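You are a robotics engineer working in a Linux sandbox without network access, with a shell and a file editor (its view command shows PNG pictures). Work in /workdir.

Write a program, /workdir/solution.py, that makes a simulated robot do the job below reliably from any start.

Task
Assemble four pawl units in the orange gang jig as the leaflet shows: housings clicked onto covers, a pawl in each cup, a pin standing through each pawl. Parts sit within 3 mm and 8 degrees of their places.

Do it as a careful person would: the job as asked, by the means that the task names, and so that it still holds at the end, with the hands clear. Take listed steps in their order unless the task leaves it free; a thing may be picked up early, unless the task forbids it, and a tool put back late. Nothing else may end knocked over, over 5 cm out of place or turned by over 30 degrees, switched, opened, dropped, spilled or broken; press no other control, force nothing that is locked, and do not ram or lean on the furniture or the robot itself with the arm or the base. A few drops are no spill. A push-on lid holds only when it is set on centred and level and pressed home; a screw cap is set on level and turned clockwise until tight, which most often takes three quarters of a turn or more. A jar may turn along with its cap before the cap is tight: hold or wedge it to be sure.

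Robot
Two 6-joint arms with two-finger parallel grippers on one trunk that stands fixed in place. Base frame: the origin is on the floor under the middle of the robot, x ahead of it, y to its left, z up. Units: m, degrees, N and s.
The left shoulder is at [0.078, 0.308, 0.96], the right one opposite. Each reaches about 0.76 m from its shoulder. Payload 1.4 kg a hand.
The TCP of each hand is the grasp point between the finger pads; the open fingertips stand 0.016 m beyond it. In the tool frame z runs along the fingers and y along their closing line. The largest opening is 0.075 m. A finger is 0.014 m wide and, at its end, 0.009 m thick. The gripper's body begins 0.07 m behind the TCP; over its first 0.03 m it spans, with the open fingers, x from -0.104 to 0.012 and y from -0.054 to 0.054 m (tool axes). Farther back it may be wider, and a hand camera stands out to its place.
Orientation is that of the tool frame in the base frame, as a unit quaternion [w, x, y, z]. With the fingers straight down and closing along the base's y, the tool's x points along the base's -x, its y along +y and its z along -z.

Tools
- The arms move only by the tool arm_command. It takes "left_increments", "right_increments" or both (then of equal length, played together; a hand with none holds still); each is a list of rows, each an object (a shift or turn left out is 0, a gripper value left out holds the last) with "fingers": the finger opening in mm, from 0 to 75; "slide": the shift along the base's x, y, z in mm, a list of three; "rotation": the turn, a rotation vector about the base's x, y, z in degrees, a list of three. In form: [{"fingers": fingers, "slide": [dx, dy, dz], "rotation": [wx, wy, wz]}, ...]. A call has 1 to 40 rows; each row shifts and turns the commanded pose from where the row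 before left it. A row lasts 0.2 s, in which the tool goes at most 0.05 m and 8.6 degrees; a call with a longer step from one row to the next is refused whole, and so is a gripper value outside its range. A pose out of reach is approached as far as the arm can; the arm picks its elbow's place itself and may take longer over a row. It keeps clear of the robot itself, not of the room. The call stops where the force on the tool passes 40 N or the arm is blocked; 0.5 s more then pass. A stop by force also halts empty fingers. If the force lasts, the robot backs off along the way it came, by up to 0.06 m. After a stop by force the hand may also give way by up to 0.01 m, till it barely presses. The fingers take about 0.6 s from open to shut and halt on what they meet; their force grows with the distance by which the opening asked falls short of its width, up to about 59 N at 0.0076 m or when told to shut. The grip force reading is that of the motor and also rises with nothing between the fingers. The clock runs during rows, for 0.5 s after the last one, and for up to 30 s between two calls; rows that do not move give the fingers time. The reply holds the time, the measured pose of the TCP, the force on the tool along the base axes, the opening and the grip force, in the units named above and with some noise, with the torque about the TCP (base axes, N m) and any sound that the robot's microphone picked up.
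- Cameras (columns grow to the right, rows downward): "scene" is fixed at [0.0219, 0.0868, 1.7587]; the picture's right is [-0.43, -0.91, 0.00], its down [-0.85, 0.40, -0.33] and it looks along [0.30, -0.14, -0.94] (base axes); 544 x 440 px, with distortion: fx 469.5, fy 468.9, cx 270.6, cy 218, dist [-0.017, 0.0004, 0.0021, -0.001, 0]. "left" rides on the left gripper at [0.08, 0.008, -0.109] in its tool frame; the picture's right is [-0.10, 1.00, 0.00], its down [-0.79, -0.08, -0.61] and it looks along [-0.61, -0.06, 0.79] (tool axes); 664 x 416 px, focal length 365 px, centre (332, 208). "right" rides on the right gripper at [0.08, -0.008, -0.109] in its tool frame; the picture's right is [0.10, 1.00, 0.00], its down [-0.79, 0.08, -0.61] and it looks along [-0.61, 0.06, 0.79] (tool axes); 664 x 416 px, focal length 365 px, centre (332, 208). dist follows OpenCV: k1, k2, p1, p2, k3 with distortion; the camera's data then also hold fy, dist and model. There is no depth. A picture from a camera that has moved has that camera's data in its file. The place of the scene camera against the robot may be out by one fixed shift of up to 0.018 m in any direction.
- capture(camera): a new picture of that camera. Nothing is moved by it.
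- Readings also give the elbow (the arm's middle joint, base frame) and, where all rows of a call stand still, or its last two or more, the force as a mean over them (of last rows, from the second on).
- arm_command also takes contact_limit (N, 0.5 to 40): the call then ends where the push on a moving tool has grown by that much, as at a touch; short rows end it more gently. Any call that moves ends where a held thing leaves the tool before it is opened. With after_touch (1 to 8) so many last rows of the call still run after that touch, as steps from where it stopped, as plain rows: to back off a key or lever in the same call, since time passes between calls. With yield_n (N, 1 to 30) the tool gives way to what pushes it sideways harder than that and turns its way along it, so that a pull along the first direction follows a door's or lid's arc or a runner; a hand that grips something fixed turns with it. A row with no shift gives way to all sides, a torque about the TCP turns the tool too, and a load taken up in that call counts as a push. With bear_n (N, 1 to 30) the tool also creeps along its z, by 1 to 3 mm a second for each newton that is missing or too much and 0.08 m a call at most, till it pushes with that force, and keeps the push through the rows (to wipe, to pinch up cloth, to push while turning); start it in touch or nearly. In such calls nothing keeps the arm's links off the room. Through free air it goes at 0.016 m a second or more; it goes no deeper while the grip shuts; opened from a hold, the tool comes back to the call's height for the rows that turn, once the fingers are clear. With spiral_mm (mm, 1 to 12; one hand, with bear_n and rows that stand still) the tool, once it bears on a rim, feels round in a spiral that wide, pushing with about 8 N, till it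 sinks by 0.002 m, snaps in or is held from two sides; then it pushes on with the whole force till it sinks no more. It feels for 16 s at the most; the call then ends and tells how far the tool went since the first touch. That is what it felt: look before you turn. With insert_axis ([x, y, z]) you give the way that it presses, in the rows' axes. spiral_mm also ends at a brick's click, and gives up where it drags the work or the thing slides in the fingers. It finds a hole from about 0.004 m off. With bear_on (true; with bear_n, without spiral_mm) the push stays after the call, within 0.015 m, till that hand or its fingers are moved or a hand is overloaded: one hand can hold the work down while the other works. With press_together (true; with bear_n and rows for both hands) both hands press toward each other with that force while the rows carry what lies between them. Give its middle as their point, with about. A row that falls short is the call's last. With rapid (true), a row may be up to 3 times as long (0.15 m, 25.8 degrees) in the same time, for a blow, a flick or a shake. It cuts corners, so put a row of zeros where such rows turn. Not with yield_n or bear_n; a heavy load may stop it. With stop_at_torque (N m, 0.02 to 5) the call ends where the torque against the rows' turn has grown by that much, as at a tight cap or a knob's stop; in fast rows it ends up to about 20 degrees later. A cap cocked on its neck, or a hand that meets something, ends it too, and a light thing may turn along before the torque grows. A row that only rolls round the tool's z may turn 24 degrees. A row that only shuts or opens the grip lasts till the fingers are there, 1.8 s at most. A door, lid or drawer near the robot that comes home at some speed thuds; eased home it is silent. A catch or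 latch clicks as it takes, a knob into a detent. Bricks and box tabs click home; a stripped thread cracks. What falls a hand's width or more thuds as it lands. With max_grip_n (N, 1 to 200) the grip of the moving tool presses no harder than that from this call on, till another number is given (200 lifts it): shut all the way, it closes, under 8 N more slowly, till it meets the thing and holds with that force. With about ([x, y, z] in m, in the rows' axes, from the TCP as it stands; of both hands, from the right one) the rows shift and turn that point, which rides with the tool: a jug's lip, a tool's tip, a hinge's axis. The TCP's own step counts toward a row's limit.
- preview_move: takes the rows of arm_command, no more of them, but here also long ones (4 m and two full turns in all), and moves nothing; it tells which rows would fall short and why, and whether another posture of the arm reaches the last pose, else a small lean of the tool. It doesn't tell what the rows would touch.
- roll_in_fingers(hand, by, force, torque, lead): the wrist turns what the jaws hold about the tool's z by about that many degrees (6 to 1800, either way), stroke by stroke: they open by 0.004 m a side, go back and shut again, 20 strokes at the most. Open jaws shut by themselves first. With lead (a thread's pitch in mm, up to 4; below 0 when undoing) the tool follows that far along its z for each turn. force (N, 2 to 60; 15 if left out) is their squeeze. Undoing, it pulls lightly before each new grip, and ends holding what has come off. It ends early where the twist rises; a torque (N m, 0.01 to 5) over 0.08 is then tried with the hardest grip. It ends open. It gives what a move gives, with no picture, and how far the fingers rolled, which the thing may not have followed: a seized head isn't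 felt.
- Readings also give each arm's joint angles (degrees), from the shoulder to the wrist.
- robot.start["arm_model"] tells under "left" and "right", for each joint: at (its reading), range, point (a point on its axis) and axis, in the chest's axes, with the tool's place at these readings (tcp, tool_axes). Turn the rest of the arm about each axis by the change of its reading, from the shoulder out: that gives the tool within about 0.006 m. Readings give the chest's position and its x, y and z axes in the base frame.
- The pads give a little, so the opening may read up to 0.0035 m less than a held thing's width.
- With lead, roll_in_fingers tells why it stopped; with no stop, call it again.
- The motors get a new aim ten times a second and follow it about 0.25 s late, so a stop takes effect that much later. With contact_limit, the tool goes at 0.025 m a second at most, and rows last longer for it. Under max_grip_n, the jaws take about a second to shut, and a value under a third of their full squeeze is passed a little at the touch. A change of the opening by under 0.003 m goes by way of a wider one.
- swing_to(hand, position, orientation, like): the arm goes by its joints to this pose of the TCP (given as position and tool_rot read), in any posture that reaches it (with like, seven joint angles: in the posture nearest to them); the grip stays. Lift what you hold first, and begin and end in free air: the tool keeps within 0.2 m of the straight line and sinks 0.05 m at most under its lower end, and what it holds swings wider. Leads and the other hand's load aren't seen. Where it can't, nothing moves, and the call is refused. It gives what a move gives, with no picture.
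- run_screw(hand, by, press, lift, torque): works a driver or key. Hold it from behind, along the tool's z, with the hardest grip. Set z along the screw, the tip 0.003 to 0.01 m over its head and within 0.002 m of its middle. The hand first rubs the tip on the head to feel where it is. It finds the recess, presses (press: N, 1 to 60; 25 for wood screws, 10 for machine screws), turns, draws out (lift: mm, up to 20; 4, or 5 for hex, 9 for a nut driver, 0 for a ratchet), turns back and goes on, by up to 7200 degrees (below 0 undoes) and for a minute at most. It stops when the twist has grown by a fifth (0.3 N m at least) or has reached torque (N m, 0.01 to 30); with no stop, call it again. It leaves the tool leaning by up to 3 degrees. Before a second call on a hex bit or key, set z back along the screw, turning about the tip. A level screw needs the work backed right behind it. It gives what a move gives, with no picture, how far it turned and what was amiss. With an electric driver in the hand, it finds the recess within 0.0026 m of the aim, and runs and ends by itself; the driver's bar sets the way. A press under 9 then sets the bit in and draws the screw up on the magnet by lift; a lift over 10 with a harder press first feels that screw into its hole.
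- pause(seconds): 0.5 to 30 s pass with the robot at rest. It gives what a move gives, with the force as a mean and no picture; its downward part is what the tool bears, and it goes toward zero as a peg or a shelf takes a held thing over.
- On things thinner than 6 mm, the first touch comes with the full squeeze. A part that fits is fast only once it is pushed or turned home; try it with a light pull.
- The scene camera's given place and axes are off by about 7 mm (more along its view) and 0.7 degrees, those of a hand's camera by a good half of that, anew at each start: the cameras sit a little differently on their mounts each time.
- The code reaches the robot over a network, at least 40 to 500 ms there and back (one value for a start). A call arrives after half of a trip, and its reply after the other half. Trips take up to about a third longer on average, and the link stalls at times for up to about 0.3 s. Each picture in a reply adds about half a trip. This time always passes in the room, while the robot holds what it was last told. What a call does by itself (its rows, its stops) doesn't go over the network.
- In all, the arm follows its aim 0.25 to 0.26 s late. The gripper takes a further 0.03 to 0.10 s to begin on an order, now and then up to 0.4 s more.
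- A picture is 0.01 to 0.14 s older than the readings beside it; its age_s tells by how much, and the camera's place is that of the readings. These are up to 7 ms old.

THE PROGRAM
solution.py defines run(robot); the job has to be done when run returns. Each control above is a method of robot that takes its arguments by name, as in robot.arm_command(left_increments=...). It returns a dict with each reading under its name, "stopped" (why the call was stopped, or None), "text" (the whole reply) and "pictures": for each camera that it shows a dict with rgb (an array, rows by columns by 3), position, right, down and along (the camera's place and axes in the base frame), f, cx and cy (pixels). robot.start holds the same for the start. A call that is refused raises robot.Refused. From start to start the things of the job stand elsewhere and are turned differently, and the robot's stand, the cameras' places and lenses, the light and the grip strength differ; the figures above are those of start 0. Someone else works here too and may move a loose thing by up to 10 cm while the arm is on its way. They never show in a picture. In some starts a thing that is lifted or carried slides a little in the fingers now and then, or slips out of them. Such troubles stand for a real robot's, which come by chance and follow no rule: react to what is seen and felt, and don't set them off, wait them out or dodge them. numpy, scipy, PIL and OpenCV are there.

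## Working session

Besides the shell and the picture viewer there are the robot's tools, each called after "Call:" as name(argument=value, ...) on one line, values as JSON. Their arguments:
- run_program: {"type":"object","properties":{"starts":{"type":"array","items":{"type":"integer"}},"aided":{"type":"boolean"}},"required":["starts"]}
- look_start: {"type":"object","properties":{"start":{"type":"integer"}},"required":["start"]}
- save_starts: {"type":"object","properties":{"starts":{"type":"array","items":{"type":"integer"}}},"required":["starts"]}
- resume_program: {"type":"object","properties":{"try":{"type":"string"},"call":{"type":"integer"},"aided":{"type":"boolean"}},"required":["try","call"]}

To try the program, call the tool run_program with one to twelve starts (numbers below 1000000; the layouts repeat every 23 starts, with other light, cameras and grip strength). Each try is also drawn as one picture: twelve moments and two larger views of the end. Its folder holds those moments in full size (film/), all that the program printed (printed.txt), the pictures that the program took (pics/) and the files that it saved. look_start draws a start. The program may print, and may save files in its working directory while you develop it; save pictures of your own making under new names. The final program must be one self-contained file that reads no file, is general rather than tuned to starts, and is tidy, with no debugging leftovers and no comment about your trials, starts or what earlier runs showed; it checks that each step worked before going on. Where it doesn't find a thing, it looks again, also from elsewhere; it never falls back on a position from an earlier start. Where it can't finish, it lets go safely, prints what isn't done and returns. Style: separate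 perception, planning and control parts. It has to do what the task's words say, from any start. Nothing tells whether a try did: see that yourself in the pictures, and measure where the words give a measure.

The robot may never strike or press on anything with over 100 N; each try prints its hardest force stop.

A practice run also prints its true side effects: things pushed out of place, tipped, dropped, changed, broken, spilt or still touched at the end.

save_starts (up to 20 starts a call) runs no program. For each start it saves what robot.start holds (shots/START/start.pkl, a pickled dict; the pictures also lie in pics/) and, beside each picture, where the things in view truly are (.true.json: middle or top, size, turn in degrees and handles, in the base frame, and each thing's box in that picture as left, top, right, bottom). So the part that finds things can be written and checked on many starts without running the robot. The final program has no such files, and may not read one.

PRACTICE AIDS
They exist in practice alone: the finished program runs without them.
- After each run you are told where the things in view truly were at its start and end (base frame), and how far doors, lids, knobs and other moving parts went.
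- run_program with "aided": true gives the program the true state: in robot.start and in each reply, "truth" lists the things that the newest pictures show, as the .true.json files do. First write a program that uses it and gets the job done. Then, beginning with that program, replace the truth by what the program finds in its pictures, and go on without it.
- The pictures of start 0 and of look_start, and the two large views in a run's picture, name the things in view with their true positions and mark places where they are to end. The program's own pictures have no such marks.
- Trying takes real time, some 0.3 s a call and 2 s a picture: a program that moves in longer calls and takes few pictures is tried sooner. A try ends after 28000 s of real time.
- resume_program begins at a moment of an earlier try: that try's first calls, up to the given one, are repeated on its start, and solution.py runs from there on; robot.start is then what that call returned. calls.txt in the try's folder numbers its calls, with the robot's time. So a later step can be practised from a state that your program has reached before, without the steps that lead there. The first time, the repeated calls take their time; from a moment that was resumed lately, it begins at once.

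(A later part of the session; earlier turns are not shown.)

View /workdir/tmp/m.png

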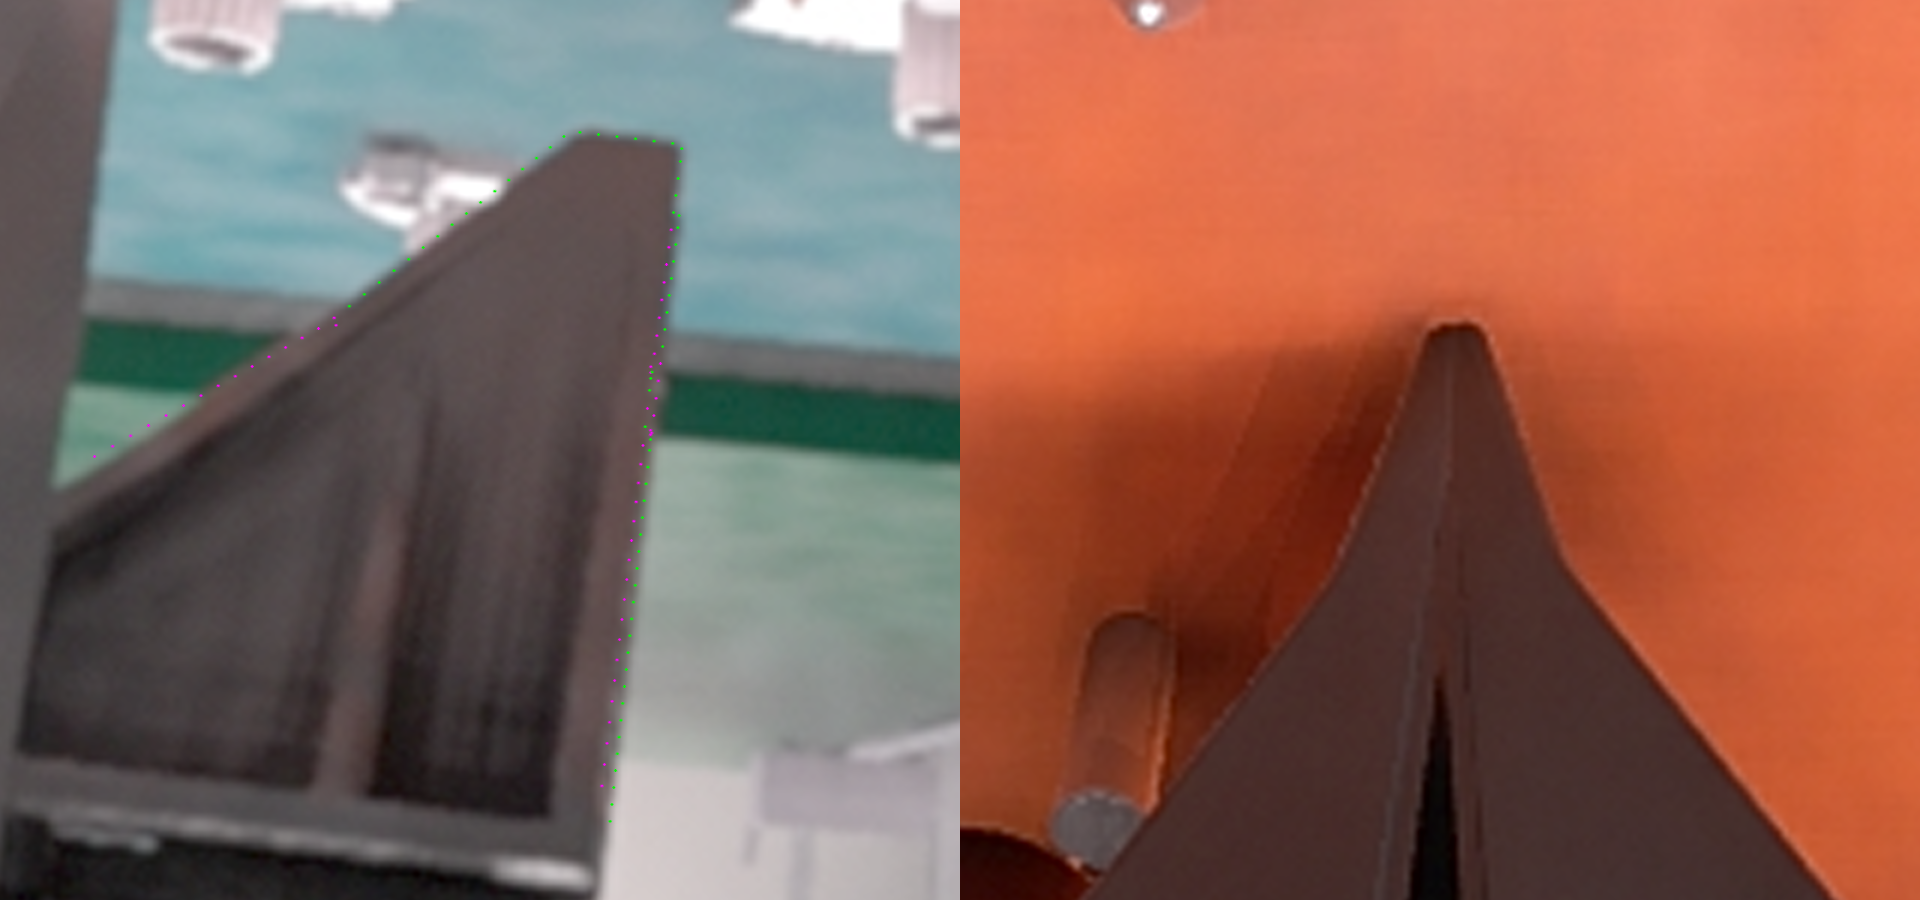

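```bash
cd /workdir && ls -la . dev src tmp runs | head -150 && wc -l src/* dev/*.py
```

```text
.:
total 44
drwxr-xr-x  9 agent agent 4096 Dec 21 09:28 .
drwxr-xr-x 22 root  root  4096 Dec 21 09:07 ..
drwxr-xr-x  2 agent agent 4096 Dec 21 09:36 dev
drwxr-xr-x  2 agent agent 4096 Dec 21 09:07 pics
drwxr-xr-x  6 agent agent 4096 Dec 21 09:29 runs
drwxr-xr-x 29 agent agent 4096 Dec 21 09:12 shots
-rw-r--r--  1 agent agent 6349 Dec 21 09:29 solution.py
drwxr-xr-x  2 agent agent 4096 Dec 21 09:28 src
drwxr-xr-x  3 agent agent 4096 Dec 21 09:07 start0
drwxr-xr-x  2 agent agent 4096 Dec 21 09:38 tmp

dev:
total 92692
drwxr-xr-x 2 agent agent     4096 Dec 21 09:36 .
drwxr-xr-x 9 agent agent     4096 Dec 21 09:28 ..
-rw-r--r-- 1 agent agent     4622 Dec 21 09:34 ba.py
-rw-r--r-- 1 agent agent     1645 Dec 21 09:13 base0.py
-rw-r--r-- 1 agent agent     3287 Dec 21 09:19 base1.py
-rw-r--r-- 1 agent agent     2472 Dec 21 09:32 common.py
-rw-r--r-- 1 agent agent 55801359 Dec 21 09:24 data1.pkl
-rw-r--r-- 1 agent agent 39051244 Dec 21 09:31 data2.pkl
-rw-r--r-- 1 agent agent      850 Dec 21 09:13 e1.py
-rw-r--r-- 1 agent agent     2514 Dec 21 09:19 e2.py
-rw-r--r-- 1 agent agent     1532 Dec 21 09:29 e3.py
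-rw-r--r-- 1 agent agent     1530 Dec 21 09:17 kin.py
-rw-r--r-- 1 agent agent     2001 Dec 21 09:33 models.py
-rw-r--r-- 1 agent agent      841 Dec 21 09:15 mont.py
-rw-r--r-- 1 agent agent      178 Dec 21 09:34 par_hand.json
-rw-r--r-- 1 agent agent      428 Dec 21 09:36 par_jig.json

runs:
total 24
drwxr-xr-x 6 agent agent 4096 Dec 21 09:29 .
drwxr-xr-x 9 agent agent 4096 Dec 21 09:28 ..
drwxr-xr-x 3 agent agent 4096 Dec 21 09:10 002_start1
drwxr-xr-x 4 agent agent 4096 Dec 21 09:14 004_start0
drwxr-xr-x 4 agent agent 4096 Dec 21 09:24 005_start0
drwxr-xr-x 4 agent agent 4096 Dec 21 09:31 006_start11

src:
total 32
drwxr-xr-x 2 agent agent  4096 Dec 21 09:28 .
drwxr-xr-x 9 agent agent  4096 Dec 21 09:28 ..
-rw-r--r-- 1 agent agent  2415 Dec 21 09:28 a_head.py
-rw-r--r-- 1 agent agent  4788 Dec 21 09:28 b_shape.py
-rw-r--r-- 1 agent agent 10934 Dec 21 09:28 d_track.py

tmp:
total 5340
drwxr-xr-x 2 agent agent    4096 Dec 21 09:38 .
drwxr-xr-x 9 agent agent    4096 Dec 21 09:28 ..
-rw-r--r-- 1 agent agent 2081362 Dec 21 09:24 a.png
-rw-r--r-- 1 agent agent 2238930 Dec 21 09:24 b.png
-rw-r--r-- 1 agent agent 1077279 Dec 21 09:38 m.png
-rw-r--r-- 1 agent agent    4010 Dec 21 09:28 poses0.pkl
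-rw-r--r-- 1 agent agent    4010 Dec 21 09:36 poses1.pkl
-rw-r--r-- 1 agent agent     687 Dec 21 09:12 t1.py
-rw-r--r-- 1 agent agent    1033 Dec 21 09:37 t10.py
-rw-r--r-- 1 agent agent     977 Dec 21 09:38 t11.py
-rw-r--r-- 1 agent agent     546 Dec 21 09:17 t2.py
-rw-r--r-- 1 agent agent     838 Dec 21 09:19 t3.py
-rw-r--r-- 1 agent agent     638 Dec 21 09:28 t4.py
-rw-r--r-- 1 agent agent    1239 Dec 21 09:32 t5.py
-rw-r--r-- 1 agent agent     682 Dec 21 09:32 t6.py
-rw-r--r-- 1 agent agent    1683 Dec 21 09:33 t7.py
-rw-r--r-- 1 agent agent     751 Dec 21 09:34 t8.py
-rw-r--r-- 1 agent agent    1973 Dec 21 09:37 t9.py
   92 src/a_head.py
   99 src/b_shape.py
  223 src/d_track.py
   84 dev/ba.py
   33 dev/base0.py
   57 dev/base1.py
   44 dev/common.py
   19 dev/e1.py
   36 dev/e2.py
   31 dev/e3.py
   30 dev/kin.py
   28 dev/models.py
   15 dev/mont.py
  791 total
```

```bash
cd /workdir && cat src/a_head.py src/b_shape.py src/d_track.py
```

```text
"""Assemble four pawl units in the orange gang jig.

The file has four parts: geometry and models, perception, planning, and control.
Lengths are in millimetres; poses are 4x4 matrices; a twist is (shift, rotation vector).
"""
import itertools

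import cv2
import numpy as np
from scipy.ndimage import gaussian_filter1d
from scipy.spatial.transform import Rotation

DEG = np.pi / 180
UP = np.array([0.0, 0.0, 1.0])


# ============================================================================
# Geometry
# ============================================================================

def skew(v):
    return np.array([[0, -v[2], v[1]], [v[2], 0, -v[0]], [-v[1], v[0], 0]], float)


def rot(vector):
    """Rotation matrix of a rotation vector in radians."""
    angle = float(np.linalg.norm(vector))
    if angle < 1e-12:
        return np.eye(3)
    k = skew(np.asarray(vector) / angle)
    return np.eye(3) + np.sin(angle) * k + (1 - np.cos(angle)) * k @ k


def rotvec(matrix):
    return Rotation.from_matrix(matrix[:3, :3]).as_rotvec()


def pose(position=(0, 0, 0), rotation=None):
    result = np.eye(4)
    result[:3, 3] = position
    if rotation is not None:
        result[:3, :3] = rotation
    return result


def flat_pose(x, y, z, yaw=0.0):
    return pose((x, y, z), rot((0, 0, yaw * DEG)))


def inv(frame):
    return pose(-frame[:3, :3].T @ frame[:3, 3], frame[:3, :3].T)


def apply(frame, points):
    return np.asarray(points, float) @ frame[:3, :3].T + frame[:3, 3]


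def from_twist(twist):
    return pose(twist[:3], rot(twist[3:]))


def to_twist(frame):
    return np.r_[frame[:3, 3], rotvec(frame)]


def adjoint(frame):
    """Carries a twist from the axes of `frame` into its parent's axes."""
    r = frame[:3, :3]
    return np.block([[r, skew(frame[:3, 3]) @ r], [np.zeros((3, 3)), r]])


def unit(vectors):
    vectors = np.asarray(vectors, float)
    return vectors / np.maximum(np.linalg.norm(vectors, axis=-1, keepdims=True), 1e-12)


def wrap(degrees):
    return (degrees + 180) % 360 - 180


def yaw_of(frame):
    return np.arctan2(frame[1, 0] - frame[0, 1], frame[0, 0] + frame[1, 1]) / DEG


def tilt_of(frame):
    return np.arccos(np.clip(frame[2, 2], -1, 1)) / DEG


def spread(shift, turn):
    """Covariance of a twist from standard deviations in millimetres and degrees."""
    return np.diag(np.r_[np.broadcast_to(shift, 3), np.broadcast_to(turn, 3) * DEG] ** 2)


# ============================================================================
# Models
# ============================================================================

def circle(x, y, radius, sides=24):
    angles = np.arange(sides) * 2 * np.pi / sides
    return np.c_[x + radius * np.cos(angles), y + radius * np.sin(angles)]


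def box(x0, x1, y0, y1):
    return np.array([[x0, y0], [x1, y0], [x1, y1], [x0, y1]], float)


class Solid:
    """A counter-clockwise outline lofted from z0 to z1; a bore removes material instead.

    `rim` names the picture cue that marks its top edge, `side` the cue of its silhouette.
    """

    def __init__(self, outline, z0, z1, top=None, rim=None, side=None, bore=False):
        self.low = np.asarray(outline, float)
        self.high = self.low if top is None else np.asarray(top, float)
        self.z0, self.z1, self.rim, self.side, self.bore = z0, z1, rim, side, bore

    def edges(self):
        """Yields (from, to, normal of one face, normal of the other, cue, is a rim)."""
        low = np.c_[self.low, np.full(len(self.low), self.z0)]
        high = np.c_[self.high, np.broadcast_to(self.z1, len(self.high))]
        low_next, high_next = np.roll(low, -1, 0), np.roll(high, -1, 0)
        faces = unit(np.cross(low_next + high_next - low - high, high + high_next - low - low_next))
        if self.bore:
            faces = -faces
        for i, face in enumerate(faces):
            if self.rim or self.side:
                yield high[i], high_next[i], face, UP, self.rim or self.side, bool(self.rim)
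            if self.side:
                yield low[i], low_next[i], face, -UP, self.side, False
                yield low[i], high[i], face, faces[i - 1], self.side, False


class Shape:
    """A rigid model: voxels that tell what it hides, and edge samples to find it by."""

    def __init__(self, solids, voxel, spacing, dark=False):
        self.solids, self.voxel, self.dark = solids, voxel, dark
        self.corners = np.vstack([np.c_[outline, np.broadcast_to(z, len(outline))]
                                  for s in solids if not s.bore
                                  for outline, z in ((s.low, s.z0), (s.high, s.z1))])
        self.low = self.corners.min(0) - 2 * voxel
        self.high = self.corners.max(0) + 2 * voxel
        self._fill_voxels()
        self._sample_edges(spacing)

    def _fill_voxels(self):
        nx, ny, nz = np.ceil((self.high - self.low) / self.voxel).astype(int) + 1
        self.grid = np.zeros((nz, ny, nx), np.uint8)
        for solid in self.solids:
            z1 = np.min(solid.z1)
            for k in range(nz):
                share = (self.low[2] + k * self.voxel - solid.z0) / (z1 - solid.z0)
                if 0 <= share <= 1:
                    outline = solid.low + share * (solid.high - solid.low)
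                    cells = np.round((outline - self.low[:2]) / self.voxel * 16).astype(np.int32)
                    cv2.fillPoly(self.grid[k], [cells], int(not solid.bore), shift=4)

    def _sample_edges(self, spacing):
        rows, cues = [], []
        for solid in self.solids:
            for start, end, first, second, cue, rim in solid.edges():
                length = np.linalg.norm(end - start)
                count = max(1, int(length / spacing + 0.37))
                for share in (np.arange(count) + 0.5) / count:
                    rows.append(np.r_[start + share * (end - start), unit(end - start),
                                      first, second, rim, length / count])
                    cues.append(cue)
        table = np.array(rows).reshape(-1, 14)
        self.points, self.tangents, self.first, self.second = np.split(table[:, :12], 4, axis=1)
        self.rim, self.length, self.cues = table[:, 12] > 0, table[:, 13], np.array(cues)

    def contains(self, points):
        cells = np.round((points - self.low) / self.voxel).astype(int)
        cells = np.clip(cells, 0, np.array(self.grid.shape[::-1]) - 1)
        return self.grid[cells[..., 2], cells[..., 1], cells[..., 0]] > 0

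    def blocks(self, eye, directions, far):
        """Whether rays from `eye` meet the shape before the distances `far`."""
        with np.errstate(divide="ignore", invalid="ignore"):
            a, b = (self.low - eye) / directions, (self.high - eye) / directions
        enter = np.maximum(np.minimum(a, b).max(1), 0)
        leave = np.minimum(np.maximum(a, b).min(1), far)
        hit = np.zeros(len(directions), bool)
        rays = np.nonzero(leave > enter)[0]
        if len(rays):
            steps = int(min(90, (leave - enter)[rays].max() / (1.5 * self.voxel))) + 2
            reach = np.linspace(enter[rays], leave[rays], steps)
            hit[rays] = self.contains(eye + reach[..., None] * directions[rays]).any(0)
        return hit


# ============================================================================
# Perception
# ============================================================================

class Body:
    """A shape with an estimated pose; a carried body's pose is given in the camera's axes."""

    def __init__(self, name, shape, frame, cov=None, carried=False):
        self.name, self.shape, self.pose, self.carried = name, shape, frame, carried
        self.cov = np.zeros((6, 6)) if cov is None else cov

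    @property
    def position(self):
        return self.pose[:3, 3]


class View:
    """One picture, with the camera's estimated pose and its covariance in the camera's axes."""

    def __init__(self, picture, frame=None, cov=None):
        self.rgb = np.asarray(picture["rgb"], np.float32)
        self.focal = np.array([picture["f"], picture.get("fy") or picture["f"]], float)
        self.centre = np.array([picture["cx"], picture["cy"]], float) - 0.5
        dist = picture.get("dist")
        self.dist = np.zeros(5) if dist is None else np.asarray(dist, float)
        self.size = np.array(self.rgb.shape[1::-1])
        self.pose = camera_pose(picture) if frame is None else frame
        self.cov = np.zeros((6, 6)) if cov is None else cov
        self._cues = {}

    def pixels(self, points):
        """Projects points given in the camera's axes."""
        xy = points[..., :2] / np.maximum(points[..., 2:], 1e-3)
        if self.dist.any():
            k1, k2, p1, p2, k3 = self.dist[:5]
            x, y = xy[..., 0], xy[..., 1]
            r2 = np.minimum(x * x + y * y, 2.0)
            radial = 1 + r2 * (k1 + r2 * (k2 + r2 * k3))
            xy = np.stack([x * radial + 2 * p1 * x * y + p2 * (r2 + 2 * x * x),
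                           y * radial + 2 * p2 * x * y + p1 * (r2 + 2 * y * y)], -1)
        return xy * self.focal + self.centre

    def project(self, points):
        return self.pixels(apply(inv(self.pose), points))

    def inside(self, pixels, margin=0):
        return np.all((pixels >= margin) & (pixels <= self.size - 1 - margin), axis=-1)

    def to_camera(self, body):
        return body.pose if body.carried else inv(self.pose) @ body.pose

    def cue(self, name):
        """A grey picture in which the named material is brighter than what lies around it."""
        if name not in self._cues:
            red, green, blue = np.moveaxis(self.rgb, -1, 0)
            self._cues[name] = np.ascontiguousarray({
                "white": lambda: (red + green + blue) / 6 + self.rgb.min(-1) / 2,
                "orange": lambda: red,
                "blue": lambda: (green + blue) / 2,
                "dark": lambda: -(green + blue + red / 2) / 2.5,
                "on orange": lambda: -red,
                "any": lambda: (red + green + blue) / 3,
            }[name]())
        return self._cues[name]


def camera_pose(picture):
    axes = np.c_[picture["right"], picture["down"], picture["along"]]
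    u, _, vt = np.linalg.svd(axes)
    return pose(1000 * np.asarray(picture["position"], float), u @ vt)


def sample(image, pixels):
    pixels = np.asarray(pixels, np.float32)
    return cv2.remap(image, pixels[..., 0], pixels[..., 1], cv2.INTER_LINEAR,
                     borderMode=cv2.BORDER_REPLICATE)


def hidden(view, points, bodies, beyond=False):
    """Whether bodies lie in front of points (camera's axes), or anywhere on their sight lines."""
    distance = np.linalg.norm(points, axis=1)
    rays = points / distance[:, None]
    blocked = np.zeros(len(points), bool)
    for body in bodies:
        back = inv(view.to_camera(body))
        free = np.nonzero(~blocked)[0]
        far = np.inf if beyond else distance[free]
        blocked[free] = body.shape.blocks(back[:3, 3], rays[free] @ back[:3, :3].T, far)
    return blocked


class Edges:
    """The edge samples of one body that a view can show."""

    def __init__(self, view, body, scene):
        shape, frame = body.shape, view.to_camera(body)
        turn = frame[:3, :3].T
        points = apply(frame, shape.points)
        first, second = shape.first @ turn, shape.second @ turn
        facing_first, facing_second = (first * points).sum(1) < 0, (second * points).sum(1) < 0
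        usable = np.where(shape.rim, facing_second, facing_first != facing_second)
        usable &= (points[:, 2] > 15) & view.inside(view.pixels(points), 4)
        index = np.nonzero(usable)[0]
        points, rim = points[index], shape.rim[index, None]
        across = unit(np.cross(points, shape.tangents[index] @ turn))
        flank = np.where(rim, shape.first[index] * (1, 1, 0) @ turn, first[index] + second[index])
        across *= np.sign((across * flank).sum(1))[:, None]
        lift = 1.3 * shape.voxel
        outer = points + lift * np.where(rim, unit(flank) * 0.5 + second[index], across)
        others = [other for other in scene if other is not body]
        keep = ~hidden(view, outer - 0.5 * lift * unit(points), [body])
        keep[keep] &= ~hidden(view, outer[keep] * 0.99, others)
        near = [other for other in others if other.carried]
        for side in (-1, 1):
            beside = points[keep] * (0.99 + 0 * side) + side * 0.008 * points[keep, 2:] * across[keep]
            keep[keep] &= ~hidden(view, beside, near)
        if shape.dark:
            dark = [other for other in others if other.shape.dark] + [body]
            beside = points + np.maximum(1.5 * lift, 0.004 * points[:, 2:]) * across
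            keep[keep] &= ~hidden(view, beside[keep], dark, beyond=True)
        self.view, self.body, self.index = view, body, index[keep]
        self.across = across[keep] @ turn.T
        self.cues = shape.cues[self.index]
        self.update()

    def update(self):
        """Projects the samples anew; `by_body` and `by_camera` give pixel shifts per twist."""
        view, shape = self.view, self.body.shape
        frame = view.to_camera(self.body)
        turn = frame[:3, :3]
        local = shape.points[self.index]
        points = apply(frame, local)
        self.pixels = view.pixels(points)
        along = view.pixels(points + 0.1 * shape.tangents[self.index] @ turn.T) - self.pixels
        outward = view.pixels(points + 0.1 * self.across @ turn.T) - self.pixels
        normals = unit(along[:, ::-1] * (1, -1))
        self.normals = normals * np.where((normals * outward).sum(1) < 0, -1, 1)[:, None]
        self.extent = np.linalg.norm(along, axis=1) * 10 * shape.length[self.index]
        scaled = self.normals * view.focal / points[:, 2:]
        gradient = np.c_[scaled, -(scaled * points[:, :2]).sum(1) / points[:, 2]]
        self.by_point = gradient @ turn
        self.by_body = np.c_[self.by_point, np.cross(local, self.by_point)]
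        self.by_camera = -np.c_[gradient, np.cross(points, gradient)] * (not self.body.carried)

    def search(self, reach):
        """Offset, in pixels along the normal, and strength of the likeliest edge at each sample."""
        count = len(self.index)
        if not count:
            return np.zeros(0), np.zeros(0)
        reach = np.broadcast_to(reach, count)
        half = int(2 * reach.max()) + 6
        offsets = np.arange(-half, half + 1) * 0.5
        line = self.pixels[:, None] + offsets[:, None] * self.normals[:, None]
        sideways = (self.normals[:, ::-1] * (1, -1) * np.minimum(self.extent / 3, 1.5)[:, None])[:, None]
        profile = np.zeros(line.shape[:2], np.float32)
        for cue in set(self.cues):
            rows = self.cues == cue
            profile[rows] = sum(sample(self.view.cue(cue), line[rows] + k * sideways[rows])
                                for k in (-1, 0, 1)) / 3
        slope = -2 * gaussian_filter1d(profile, 1.2, axis=1, order=1)
        slope[self.cues == "any"] = np.abs(slope[self.cues == "any"])
        contrast = slope / (np.abs(gaussian_filter1d(profile, 3, axis=1)) + 25)
        peak = np.zeros(slope.shape, bool)
        peak[:, 1:-1] = (slope[:, 1:-1] >= slope[:, :-2]) & (slope[:, 1:-1] > slope[:, 2:])
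        peak &= (np.abs(offsets) <= reach[:, None]) & self.view.inside(line, 1)
        merit = peak * np.sqrt(np.clip(contrast, 0, 0.4)) * np.exp(-(offsets / reach[:, None]) ** 2)
        rows, best = np.arange(count), np.clip(merit.argmax(1), 1, 2 * half - 1)
        before, at, after = (slope[rows, best + k] for k in (-1, 0, 1))
        fine = np.clip((before - after) / np.minimum(before - 2 * at + after, -1e-6) / 2, -1, 1)
        strength = np.clip((contrast[rows, best] - 0.025) / 0.07, 0, 1) * (merit[rows, best] > 0)
        return offsets[best] + 0.5 * fine, strength


def cov_root(cov):
    values, vectors = np.linalg.eigh(cov)
    return vectors * np.sqrt(np.maximum(values, 0))


def fit(view, bodies, scene, reaches=(10, 7, 5, 3.5, 2.5, 2, 2)):
    """Refines the poses of camera and bodies until the bodies' edges lie on the picture's.

    Returns, for each body, the share of its visible edge that was found, and that edge's length.
    """
    nodes = [view] + list(bodies)
    priors = [node.pose for node in nodes]
    roots = [cov_root(node.cov) for node in nodes]
    state = np.zeros(6 * len(nodes))
    edges, information = [], np.eye(len(state))
    for step, reach in enumerate(reaches):
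        if step in (0, len(reaches) // 2):
            edges = [Edges(view, body, scene) for body in bodies]
        blocks = []
        for k, edge in enumerate(edges, 1):
            rows = np.zeros((len(edge.index), len(state)))
            rows[:, :6] = edge.by_camera @ roots[0]
            rows[:, 6 * k:6 * k + 6] = edge.by_body @ roots[k]
            offsets, strength = edge.search(np.clip(3 * np.linalg.norm(rows, axis=1), 2, reach))
            weights = strength * edge.extent / 3 / max(1.0, edge.extent.sum() / 600) ** 0.5
            blocks.append((rows, offsets, weights))
        rows, offsets, weights = (np.concatenate(part) for part in zip(*blocks))
        change = np.zeros(len(state))
        for scale in reach * np.array([0.6, 0.4, 0.3, 0.25]):
            robust = weights / (1 + ((offsets - rows @ change) / scale) ** 2) ** 2 / max(0.5, reach / 4) ** 2
            information = np.eye(len(state)) + rows.T @ (rows * robust[:, None])
            change = np.linalg.solve(information, rows.T @ (robust * offsets) - state)
        state += change
        for node, prior, root, part in zip(nodes, priors, roots, state.reshape(-1, 6)):
            node.pose = prior @ from_twist(root @ part)
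        for edge in edges:
            edge.update()
    posterior = np.linalg.inv(information)
    for k, (node, root) in enumerate(zip(nodes, roots)):
        node.cov = root @ posterior[6 * k:6 * k + 6, 6 * k:6 * k + 6] @ root.T
    return [agreement(edge) for edge in edges]


def agreement(edges):
    offsets, strength = edges.search(2.0)
    length = edges.extent.sum()
    found = (edges.extent * np.minimum(1, 2 * strength) * np.exp(-(offsets / 1.2) ** 2)).sum()
    return found / max(length, 1e-6), length
```

```bash
cd /workdir && cat dev/common.py dev/ba.py dev/models.py dev/kin.py dev/base1.py dev/mont.py
```

```text
import sys,pickle,os,glob
sys.path.insert(0,'/workdir/dev')
for _f in ['a_head','b_shape','d_track']:
    exec(compile(open(f'/workdir/src/{_f}.py').read(),_f,'exec'))
from mont import mont
np.set_printoptions(precision=2,suppress=True,linewidth=170)
def overlay(view,bodies,scene,scale=2,crop=None,gamma=0.8):
    im=(255*(view.rgb[:,:,::-1]/255)**gamma).astype(np.uint8)
    im=cv2.resize(im,None,fx=scale,fy=scale,interpolation=cv2.INTER_CUBIC)
    for b in bodies:
        e=Edges(view,b,scene); o,s=e.search(2.0)
        for p,oo,ss in zip(e.pixels,o,s):
            q=np.round(((p+0.5)*scale-0.5)*16).astype(int)
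            cv2.circle(im,tuple(q),12,(0,255,0) if ss>0.3 and abs(oo)<0.8 else (255,0,255),-1,cv2.LINE_AA,4)
    if crop is not None:
        x0,x1,y0,y1=[int(c*scale) for c in crop]; im=im[max(0,y0):y1,max(0,x0):x1]
    return im
def crop_at(view,pt,w,h=None):
    h=h or w; c=view.project(np.array(pt)); c=np.clip(c,[w,h],view.size-[w,h]); return (c[0]-w,c[0]+w,c[1]-h,c[1]+h)
def rectify(view,frame,z,xr,yr,res,grid=10,gamma=0.8):
    # picture: x up, y left
    xs=np.arange(xr[1],xr[0],-res); ys=np.arange(yr[1],yr[0],-res)
    X,Y=np.meshgrid(xs,ys,indexing='ij'); P=apply(frame,np.stack([X,Y,np.full_like(X,z)],-1))
    px=view.project(P).astype(np.float32)
    im=cv2.remap((255*(view.rgb[:,:,::-1]/255)**gamma).astype(np.uint8),px[...,0],px[...,1],cv2.INTER_CUBIC)
    if grid:
        o=im.copy()
        for x in np.arange(np.ceil(xr[0]/grid)*grid,xr[1],grid):
            r=int(round((xr[1]-x)/res)); cv2.line(o,(0,r),(im.shape[1],r),(0,200,0),1); cv2.putText(im,f'{x:g}',(0,r-2),0,0.4,(0,255,255),1)
        for y in np.arange(np.ceil(yr[0]/grid)*grid,yr[1],grid):
            c=int(round((yr[1]-y)/res)); cv2.line(o,(c,0),(c,im.shape[0]),(0,200,0),1); cv2.putText(im,f'{y:g}',(c+2,im.shape[0]-4),0,0.4,(0,255,255),1)
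        im=cv2.addWeighted(im,0.7,o,0.3,0)
    return im
def tool(l):
    r=l['read']; s=l['side']; q=r[s+'_tool_rot']
    return pose(1000*np.array(r[s+'_position']),Rotation.from_quat([q[1],q[2],q[3],q[0]]).as_matrix())
def mount(l): return inv(tool(l))@camera_pose(l['pic'])
def triang(obs):
    A=np.zeros((3,3));b=np.zeros(3)
    for F,uv in obs:
        d=F[:3,:3]@unit([(uv[0]-331.5)/364.9,(uv[1]-207.5)/364.9,1]); P=np.eye(3)-np.outer(d,d); A+=P; b+=P@F[:3,3]
    X=np.linalg.solve(A,b)
    r=[np.linalg.norm((lambda c:c[:2]/c[2]*364.9+(331.5,207.5))(apply(inv(F),X))-uv) for F,uv in obs]
    return X,np.array(r)
import json
class Lite(Shape):
    def _fill_voxels(self): pass
class Model:
    def __init__(s,name,fn,params,voxel,spacing,dark=False,fixed=(),sig=2.0):
        s.name,s.fn,s.p,s.voxel,s.spacing,s.dark,s.sig=name,fn,dict(params),voxel,spacing,dark,sig
        f=f'/workdir/dev/par_{name}.json'
        if os.path.exists(f): s.p.update({k:v for k,v in json.load(open(f)).items() if k in s.p and k not in fixed})
        s.free=[k for k in s.p if k not in fixed]; s.c={}; s.d={}
    def shape(s,arg=None):
        if arg not in s.c: s.c[arg]=Shape(s.fn(s.p,arg),s.voxel,s.spacing,s.dark)
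        return s.c[arg]
    def deriv(s,arg=None):
        if arg not in s.d:
            P=s.shape(arg).points; D=[]
            for k in s.free:
                for h in(1e-4,-1e-4):
                    q=dict(s.p); q[k]+=h; Q=Lite(s.fn(q,arg),s.voxel,s.spacing).points
                    if Q.shape==P.shape and np.abs(Q-P).max()<0.01: break
                D.append((Q-P)/h if Q.shape==P.shape else 0*P)
            s.d[arg]=np.array(D).reshape(len(s.free),len(P),3)
        return s.d[arg]
    def save(s): json.dump({k:round(float(v),3) for k,v in s.p.items()},open(f'/workdir/dev/par_{s.name}.json','w'))
def mk(name,model,frame,cov,carried=False):
    b=Body(name,None,frame,cov,carried); b.model=model; b.prior=frame.copy(); return b
def scene_of(v):
    for b in v.bodies: b.shape=b.model.shape(v.width if b.model.name=='hand' else None)
    return v.bodies
def ba(views,models,reaches,verbose=True):
    nodes=list(views)
    for v in views:
        for b in v.bodies:
            if not any(b is n for n in nodes): nodes.append(b)
    off={id(n):6*i for i,n in enumerate(nodes)}; N=6*len(nodes)
    for m in models: off[id(m)]=N; N+=len(m.free)
    for reach in reaches:
        blocks=[]
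        for v in views:
            sc=scene_of(v)
            for b in sc:
                if getattr(b,'skip',False): continue
                e=Edges(v,b,sc)
                if len(e.index)<3: continue
                o,s=e.search(reach); J=[e.by_camera,e.by_body]; idx=list(range(off[id(v)],off[id(v)]+6))+list(range(off[id(b)],off[id(b)]+6))
                if b.model in models:
                    D=b.model.deriv(v.width if b.model.name=='hand' else None)
                    J.append(np.einsum('knc,nc->nk',D[:,e.index],e.by_point)); idx+=list(range(off[id(b.model)],off[id(b.model)]+len(b.model.free)))
                blocks.append((np.hstack(J),np.array(idx),o,s*e.extent/3,b))
        H0=np.zeros((N,N)); g0=np.zeros(N)
        for n in nodes:
            i=off[id(n)]; W=np.linalg.inv(n.cov+spread(1e-3,1e-4)); H0[i:i+6,i:i+6]=W; g0[i:i+6]=-W@to_twist(inv(n.prior)@n.pose)
        for m in models:
            i=off[id(m)]; k=len(m.free); H0[i:i+k,i:i+k]=np.eye(k)/m.sig**2*4
        x=np.zeros(N)
        for sc in reach*np.array([0.6,0.4,0.3,0.25]):
            H=H0.copy(); g=g0.copy()
            for J,idx,o,w,b in blocks:
                r=w/(1+((o-J@x[idx])/sc)**2)**2/max(0.5,reach/4)**2
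                H[np.ix_(idx,idx)]+=J.T@(J*r[:,None]); g[idx]+=J.T@(r*o)
            x=np.linalg.solve(H,g)
        for n in nodes: n.pose=n.pose@from_twist(x[off[id(n)]:off[id(n)]+6])
        for m in models:
            for j,k in enumerate(m.free): m.p[k]+=x[off[id(m)]+j]
            m.c={}; m.d={}
        if verbose:
            st={}
            for J,idx,o,w,b in blocks: st.setdefault(b.model.name,[]).append((np.abs(o-J@x[idx])[w>0.05]))
            print(reach,{k:(len(np.concatenate(a)),round(float(np.median(np.concatenate(a))),2)) for k,a in st.items()},flush=True)
    C=np.sqrt(np.diag(np.linalg.inv(H)))
    for m in models: print(m.name,' '.join(f'{k}={m.p[k]:.2f}'+('?' if C[off[id(m)]+j]>0.2 else '') for j,k in enumerate(m.free)))
def mkview(l,cov=spread(12,3)):
    v=View(l['pic'],cov=cov.copy()); v.prior=v.pose.copy(); v.width=round(l['read'][l['side']+'_width']*1000,1); v.l=l; v.bodies=[]; return v
def fit_hand(v,b):
    c=b.cov.copy(); b.shape=b.model.shape(v.width)
    e=Edges(v,b,[b]); best=(-1,)
    img=cv2.GaussianBlur(v.cue('dark'),(0,0),2)
    for dz in(-8,-4,0,4,8):
        b.pose=pose((0,0,dz))@b.prior; e.update()
        for du in range(-36,37,3):
            g=e.pixels[None]+np.array([[du,dv] for dv in range(-36,37,3)])[:,None]*(140/(apply(b.pose,b.shape.points[e.index])[:,2:]))
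            sc=(np.clip(sample(img,g-3*e.normals)-sample(img,g+3*e.normals),-25,25)*e.extent).sum(1)/e.extent.sum()
            if sc.max()>best[0]: best=(sc.max(),du,range(-36,37,3)[sc.argmax()],dz)
    b.pose=pose((best[1]*140/365,best[2]*140/365,best[3]))@b.prior
    r=fit(v,[b],[b]); b.cov=c
def hand_fn(p,w):
    out=[]
    secs=[(p['z3'],-80,p['f2'],p['i2'],p['o2']),(p['z2'],p['b2'],p['f2'],p['i2'],p['o2']),(p['z1'],p['b1'],p['f1'],p['i1'],p['o1']),(16,p['b0'],6,0,p['o0'])]
    for sg in(1,-1):
        def sec(s): 
            y=sorted([sg*(w/2+s[3]),sg*(w/2+s[4])]); return box(s[1],s[2],*y)
        for a,b in zip(secs,secs[1:]): out.append(Solid(sec(a),a[0],b[0],top=sec(b),side='dark' if a is not secs[0] else None))
    out.append(Solid(box(-104,12,-w/2-26,w/2+26),-95,p['z3']+3))
    return out
HAND=Model('hand',hand_fn,dict(z3=-60,z2=-54,z1=-14,b0=-4,b1=-38,b2=-72,f1=7,f2=8,i1=0.5,i2=3,o0=1.6,o1=6,o2=23),0.8,2.0,dark=True,fixed=('z3',))
def jig_fn(p,_):
    T=12
    S=[Solid(box(p['x0'],p['x1'],p['y0'],p['y1']),0,T,rim='orange')]
    for x in(p['x0']+p['bo'],p['x1']-p['bo']):
        for y in(p['y0']+p['bo'],p['y1']-p['bo']): S.append(Solid(circle(x,y,p['br'],16),T,T+p['bh'],side='on orange'))
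    for sx in(-1,1):
        for sy in(-1,1):
            x,y=sx*p['px'],sy*p['py']
            S.append(Solid(circle(x,y,p['cr']),T,T+p['ch'],side='on orange'))
            S.append(Solid(box(x+p['k0'],x+p['k1'],y+p['k2'],y+p['k3']),T,T+p['kh'],side='on orange'))
            S.append(Solid(circle(x,y,p['pr']),T+p['ch'],T+p['ph'],side='any'))
            S.append(Solid(circle(x,y,p['pr']),T+p['ph'],T+p['pt'],top=circle(x,y,p['pq']),rim='white'))
            S.append(Solid(circle(x+p['ax'],y+p['ay'],p['ar'],12),T,T+p['ah'],rim='white',side='on orange'))
            for a,b in((p['lx'],p['ly']),(p['mx'],p['my'])):
                S.append(Solid(circle(x+a,y+b,p['lr'],12),T,T+p['lh'],side='on orange'))
                S.append(Solid(circle(x+a,y+b,p['lr'],12),T+p['lh'],T+p['lt'],top=circle(x+a,y+b,0.5,12),side='any'))
    return S
JIG=Model('jig',jig_fn,dict(x0=-101,x1=101,y0=-101,y1=101,bo=8,br=3.8,bh=1,px=52,py=50,cr=12,ch=14,k0=13,k1=19,k2=-12,k3=12,kh=12,pr=7.8,ph=33,pt=39,pq=5.5,ax=-27,ay=19,ar=2.7,ah=22,lx=21.5,ly=32,mx=21.5,my=-32,lr=2,lh=22,lt=26),0.8,2.0)
import numpy as np
from scipy.spatial.transform import Rotation as Rot
def expR(w):
    t=np.linalg.norm(w)
    if t<1e-12: return np.eye(3)
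    k=w/t; K=np.array([[0,-k[2],k[1]],[k[2],0,-k[0]],[-k[1],k[0],0]])
    return np.eye(3)+np.sin(t)*K+(1-np.cos(t))*K@K
class Kin:
    def __init__(s,start,side):
        m=start['arm_model'][side]; s.idx=[i for i,a in enumerate(m['axis']) if np.linalg.norm(a)>0.5]
        C=np.array(start['chest axes']).T; c=np.array(start['chest position'])
        s.at=np.radians(np.array(m['at'])[s.idx]); s.lim=np.radians(np.array(m['range'])[s.idx])
        s.pt=np.array(m['point'])[s.idx]@C.T+c; s.ax=np.array(m['axis'])[s.idx]@C.T; s.ax/=np.linalg.norm(s.ax,axis=1)[:,None]
        s.p0=C@np.array(m['tcp'])+c; s.R0=C@np.array(m['tool_axes']).T
        u,_,v=np.linalg.svd(s.R0); s.R0=u@v
    def fk(s,q):
        R=np.eye(3); t=np.zeros(3); A=[];P=[]
        for i in range(6):
            A.append(R@s.ax[i]); P.append(R@s.pt[i]+t)
            E=expR(s.ax[i]*(q[i]-s.at[i])); t=t+R@(s.pt[i]-E@s.pt[i]); R=R@E
        p=R@s.p0+t; A=np.array(A);P=np.array(P)
        J=np.vstack([np.cross(A,p-P).T,A.T])
        return p,R@s.R0,J,P,A
    def ik(s,p,R,q=None):
        q=s.at.copy() if q is None else q.copy()
        for it in range(100):
            p1,R1,J,_,_=s.fk(q); e=np.r_[p-p1,Rot.from_matrix(R@R1.T).as_rotvec()]
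            if np.linalg.norm(e)<1e-5: break
            d=J.T@np.linalg.solve(J@J.T+1e-5*np.eye(6),e); q+=d*min(1,0.3/np.abs(d).max())
        return q,np.linalg.norm(e)
import pickle, time
def q2R(q): return Rot.from_quat([q[1],q[2],q[3],q[0]]).as_matrix()
DOWN=np.diag([-1.,1.,-1.])
def rz(d): return Rot.from_euler('z',d,degrees=True).as_matrix()
def ry(d): return Rot.from_euler('y',d,degrees=True).as_matrix()
def rx(d): return Rot.from_euler('x',d,degrees=True).as_matrix()
def ori(yaw,tilt,roll=0): return rz(yaw)@ry(-tilt)@rx(roll)@DOWN
LOG=[]
class Arm:
    def __init__(s,robot,side):
        s.r=robot; s.side=side; s.last=robot.start; s.K=Kin(robot.start,side)
        s.cp=s.p.copy(); s.cR=s.R.copy()
        pic=robot.start['pictures'][side]
        s.Rc=s.R.T@np.c_[pic['right'],pic['down'],pic['along']]; s.pc=s.R.T@(pic['position']-s.p)
    @property
    def p(s): return np.array(s.last[s.side+'_position'])
    @property
    def R(s): return q2R(s.last[s.side+'_tool_rot'])
    def cmd(s,rows,**k):
        s.last=s.r.arm_command(**{s.side+'_increments':rows},**k)
        return s.last
    def ok(s,p,R):
        b=s.K.pt[0]; az=np.arctan2(p[1]-b[1],p[0]-b[0])*s.K.ax[0][2]
        yaw=np.arctan2(-R[1,0],-R[0,0])*s.K.ax[0][2]
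        q,e=s.K.ik(np.array(p),R,np.array([az,0.7,1.3,1.1,1.57,az-yaw]))
        m=np.radians([3,3,14,4,4,4])
        return e<1e-4 and np.all(q>s.K.lim[:,0]+m) and np.all(q<s.K.lim[:,1]-m)
    def go(s,p,R=None,fingers=None,step=0.04,**k):
        R=s.cR if R is None else R
        if np.linalg.norm(s.p-s.cp)>0.008 or Rot.from_matrix(s.R@s.cR.T).magnitude()>0.04: s.cp=s.p; s.cR=s.R
        d=np.array(p)-s.cp; w=Rot.from_matrix(R@s.cR.T).as_rotvec(degrees=True)
        n=max(1,int(np.ceil(max(np.linalg.norm(d)/step,np.linalg.norm(w)/8))))
        rows=[{'slide':list(d/n*1000),'rotation':list(w/n)} for i in range(n)]+[{}]
        if fingers is not None: rows[0]['fingers']=fingers
        s.cmd(rows,**k); s.cp=np.array(p,float); s.cR=R
        e=(s.p-s.cp)*1000
        print(s.side,'cmd',np.round(s.cp,4),'err mm',np.round(e,1),'rot',np.round(Rot.from_matrix(s.R@R.T).as_rotvec(degrees=True),2),'F',s.last[s.side+'_wrist_force'],'t',s.last['time'],s.last['stopped'])
        if np.linalg.norm(e)>8: print(s.last['text'])
        return s.last
    def shot(s,tag=''):
        r=s.r.capture(camera=s.side)
        LOG.append(dict(tag=tag,side=s.side,pic=r['pictures'][s.side],truth=r.get('truth'),read={k:v for k,v in s.last.items() if k not in('pictures','truth')})); return r
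    def view(s,target,yaw,tilt,roll,dist,uv=(0,-0.2),tag='',zmin=0.80):
        R=ori(yaw,tilt,roll); d=s.Rc@np.array([uv[0],uv[1],1]); d/=np.linalg.norm(d)
        for k in range(30):
            p=np.array(target)-R@(s.pc+d*dist)
            pts=np.array([[0,.045,.016],[0,-.045,.016],[-.104,.055,-.07],[-.104,-.055,-.07],[.1,.025,-.1],[.1,-.025,-.1]])@R.T+p
            if pts[:,2].min()>zmin: break
            dist+=0.005
        if not s.ok(p,R) or pts[:,0].min()<0.2 or np.any((pts[:,0]>0.6+(pts[:,2]-0.74)*0.5)&(np.abs(pts[:,1]+0.06)<0.25)):
            print('skip',tag,yaw,tilt,roll,dist); return
        if np.linalg.norm(p-s.cp)>0.05 or Rot.from_matrix(R@s.cR.T).magnitude()>0.3:
            mid=(p+s.cp)/2; mid[2]=max(mid[2],0.84)
            s.go(mid,Rot.from_rotvec(Rot.from_matrix(R@s.cR.T).as_rotvec()/2).as_matrix()@s.cR)
        s.go(p,R); s.shot(tag)
def save():
    pickle.dump(LOG,open('log.pkl','wb'))
import sys,cv2,numpy as np
def mont(ims,cols,out,scale=1,labels=None):
    h=max(i.shape[0] for i in ims); w=max(i.shape[1] for i in ims)
    L=[]
    for k,i in enumerate(ims):
        if i.ndim==2: i=cv2.cvtColor(i,cv2.COLOR_GRAY2BGR)
        c=np.zeros((h,w,3),np.uint8); c[:i.shape[0],:i.shape[1]]=i
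        if scale!=1: c=cv2.resize(c,None,fx=scale,fy=scale,interpolation=cv2.INTER_CUBIC if scale>1 else cv2.INTER_AREA)
        if labels: cv2.putText(c,str(labels[k]),(4,16),0,0.5,(0,255,255),1)
        L.append(c)
    while len(L)%cols: L.append(np.zeros_like(L[0]))
    cv2.imwrite(out,np.vstack([np.hstack(L[i:i+cols]) for i in range(0,len(L),cols)]))
if __name__=='__main__':
    cols=int(sys.argv[1]); sc=float(sys.argv[2]); fs=sys.argv[3:]
    mont([cv2.imread(f) for f in fs],cols,'tmp/m.png',sc,[f.split('/')[-1] for f in fs])
```

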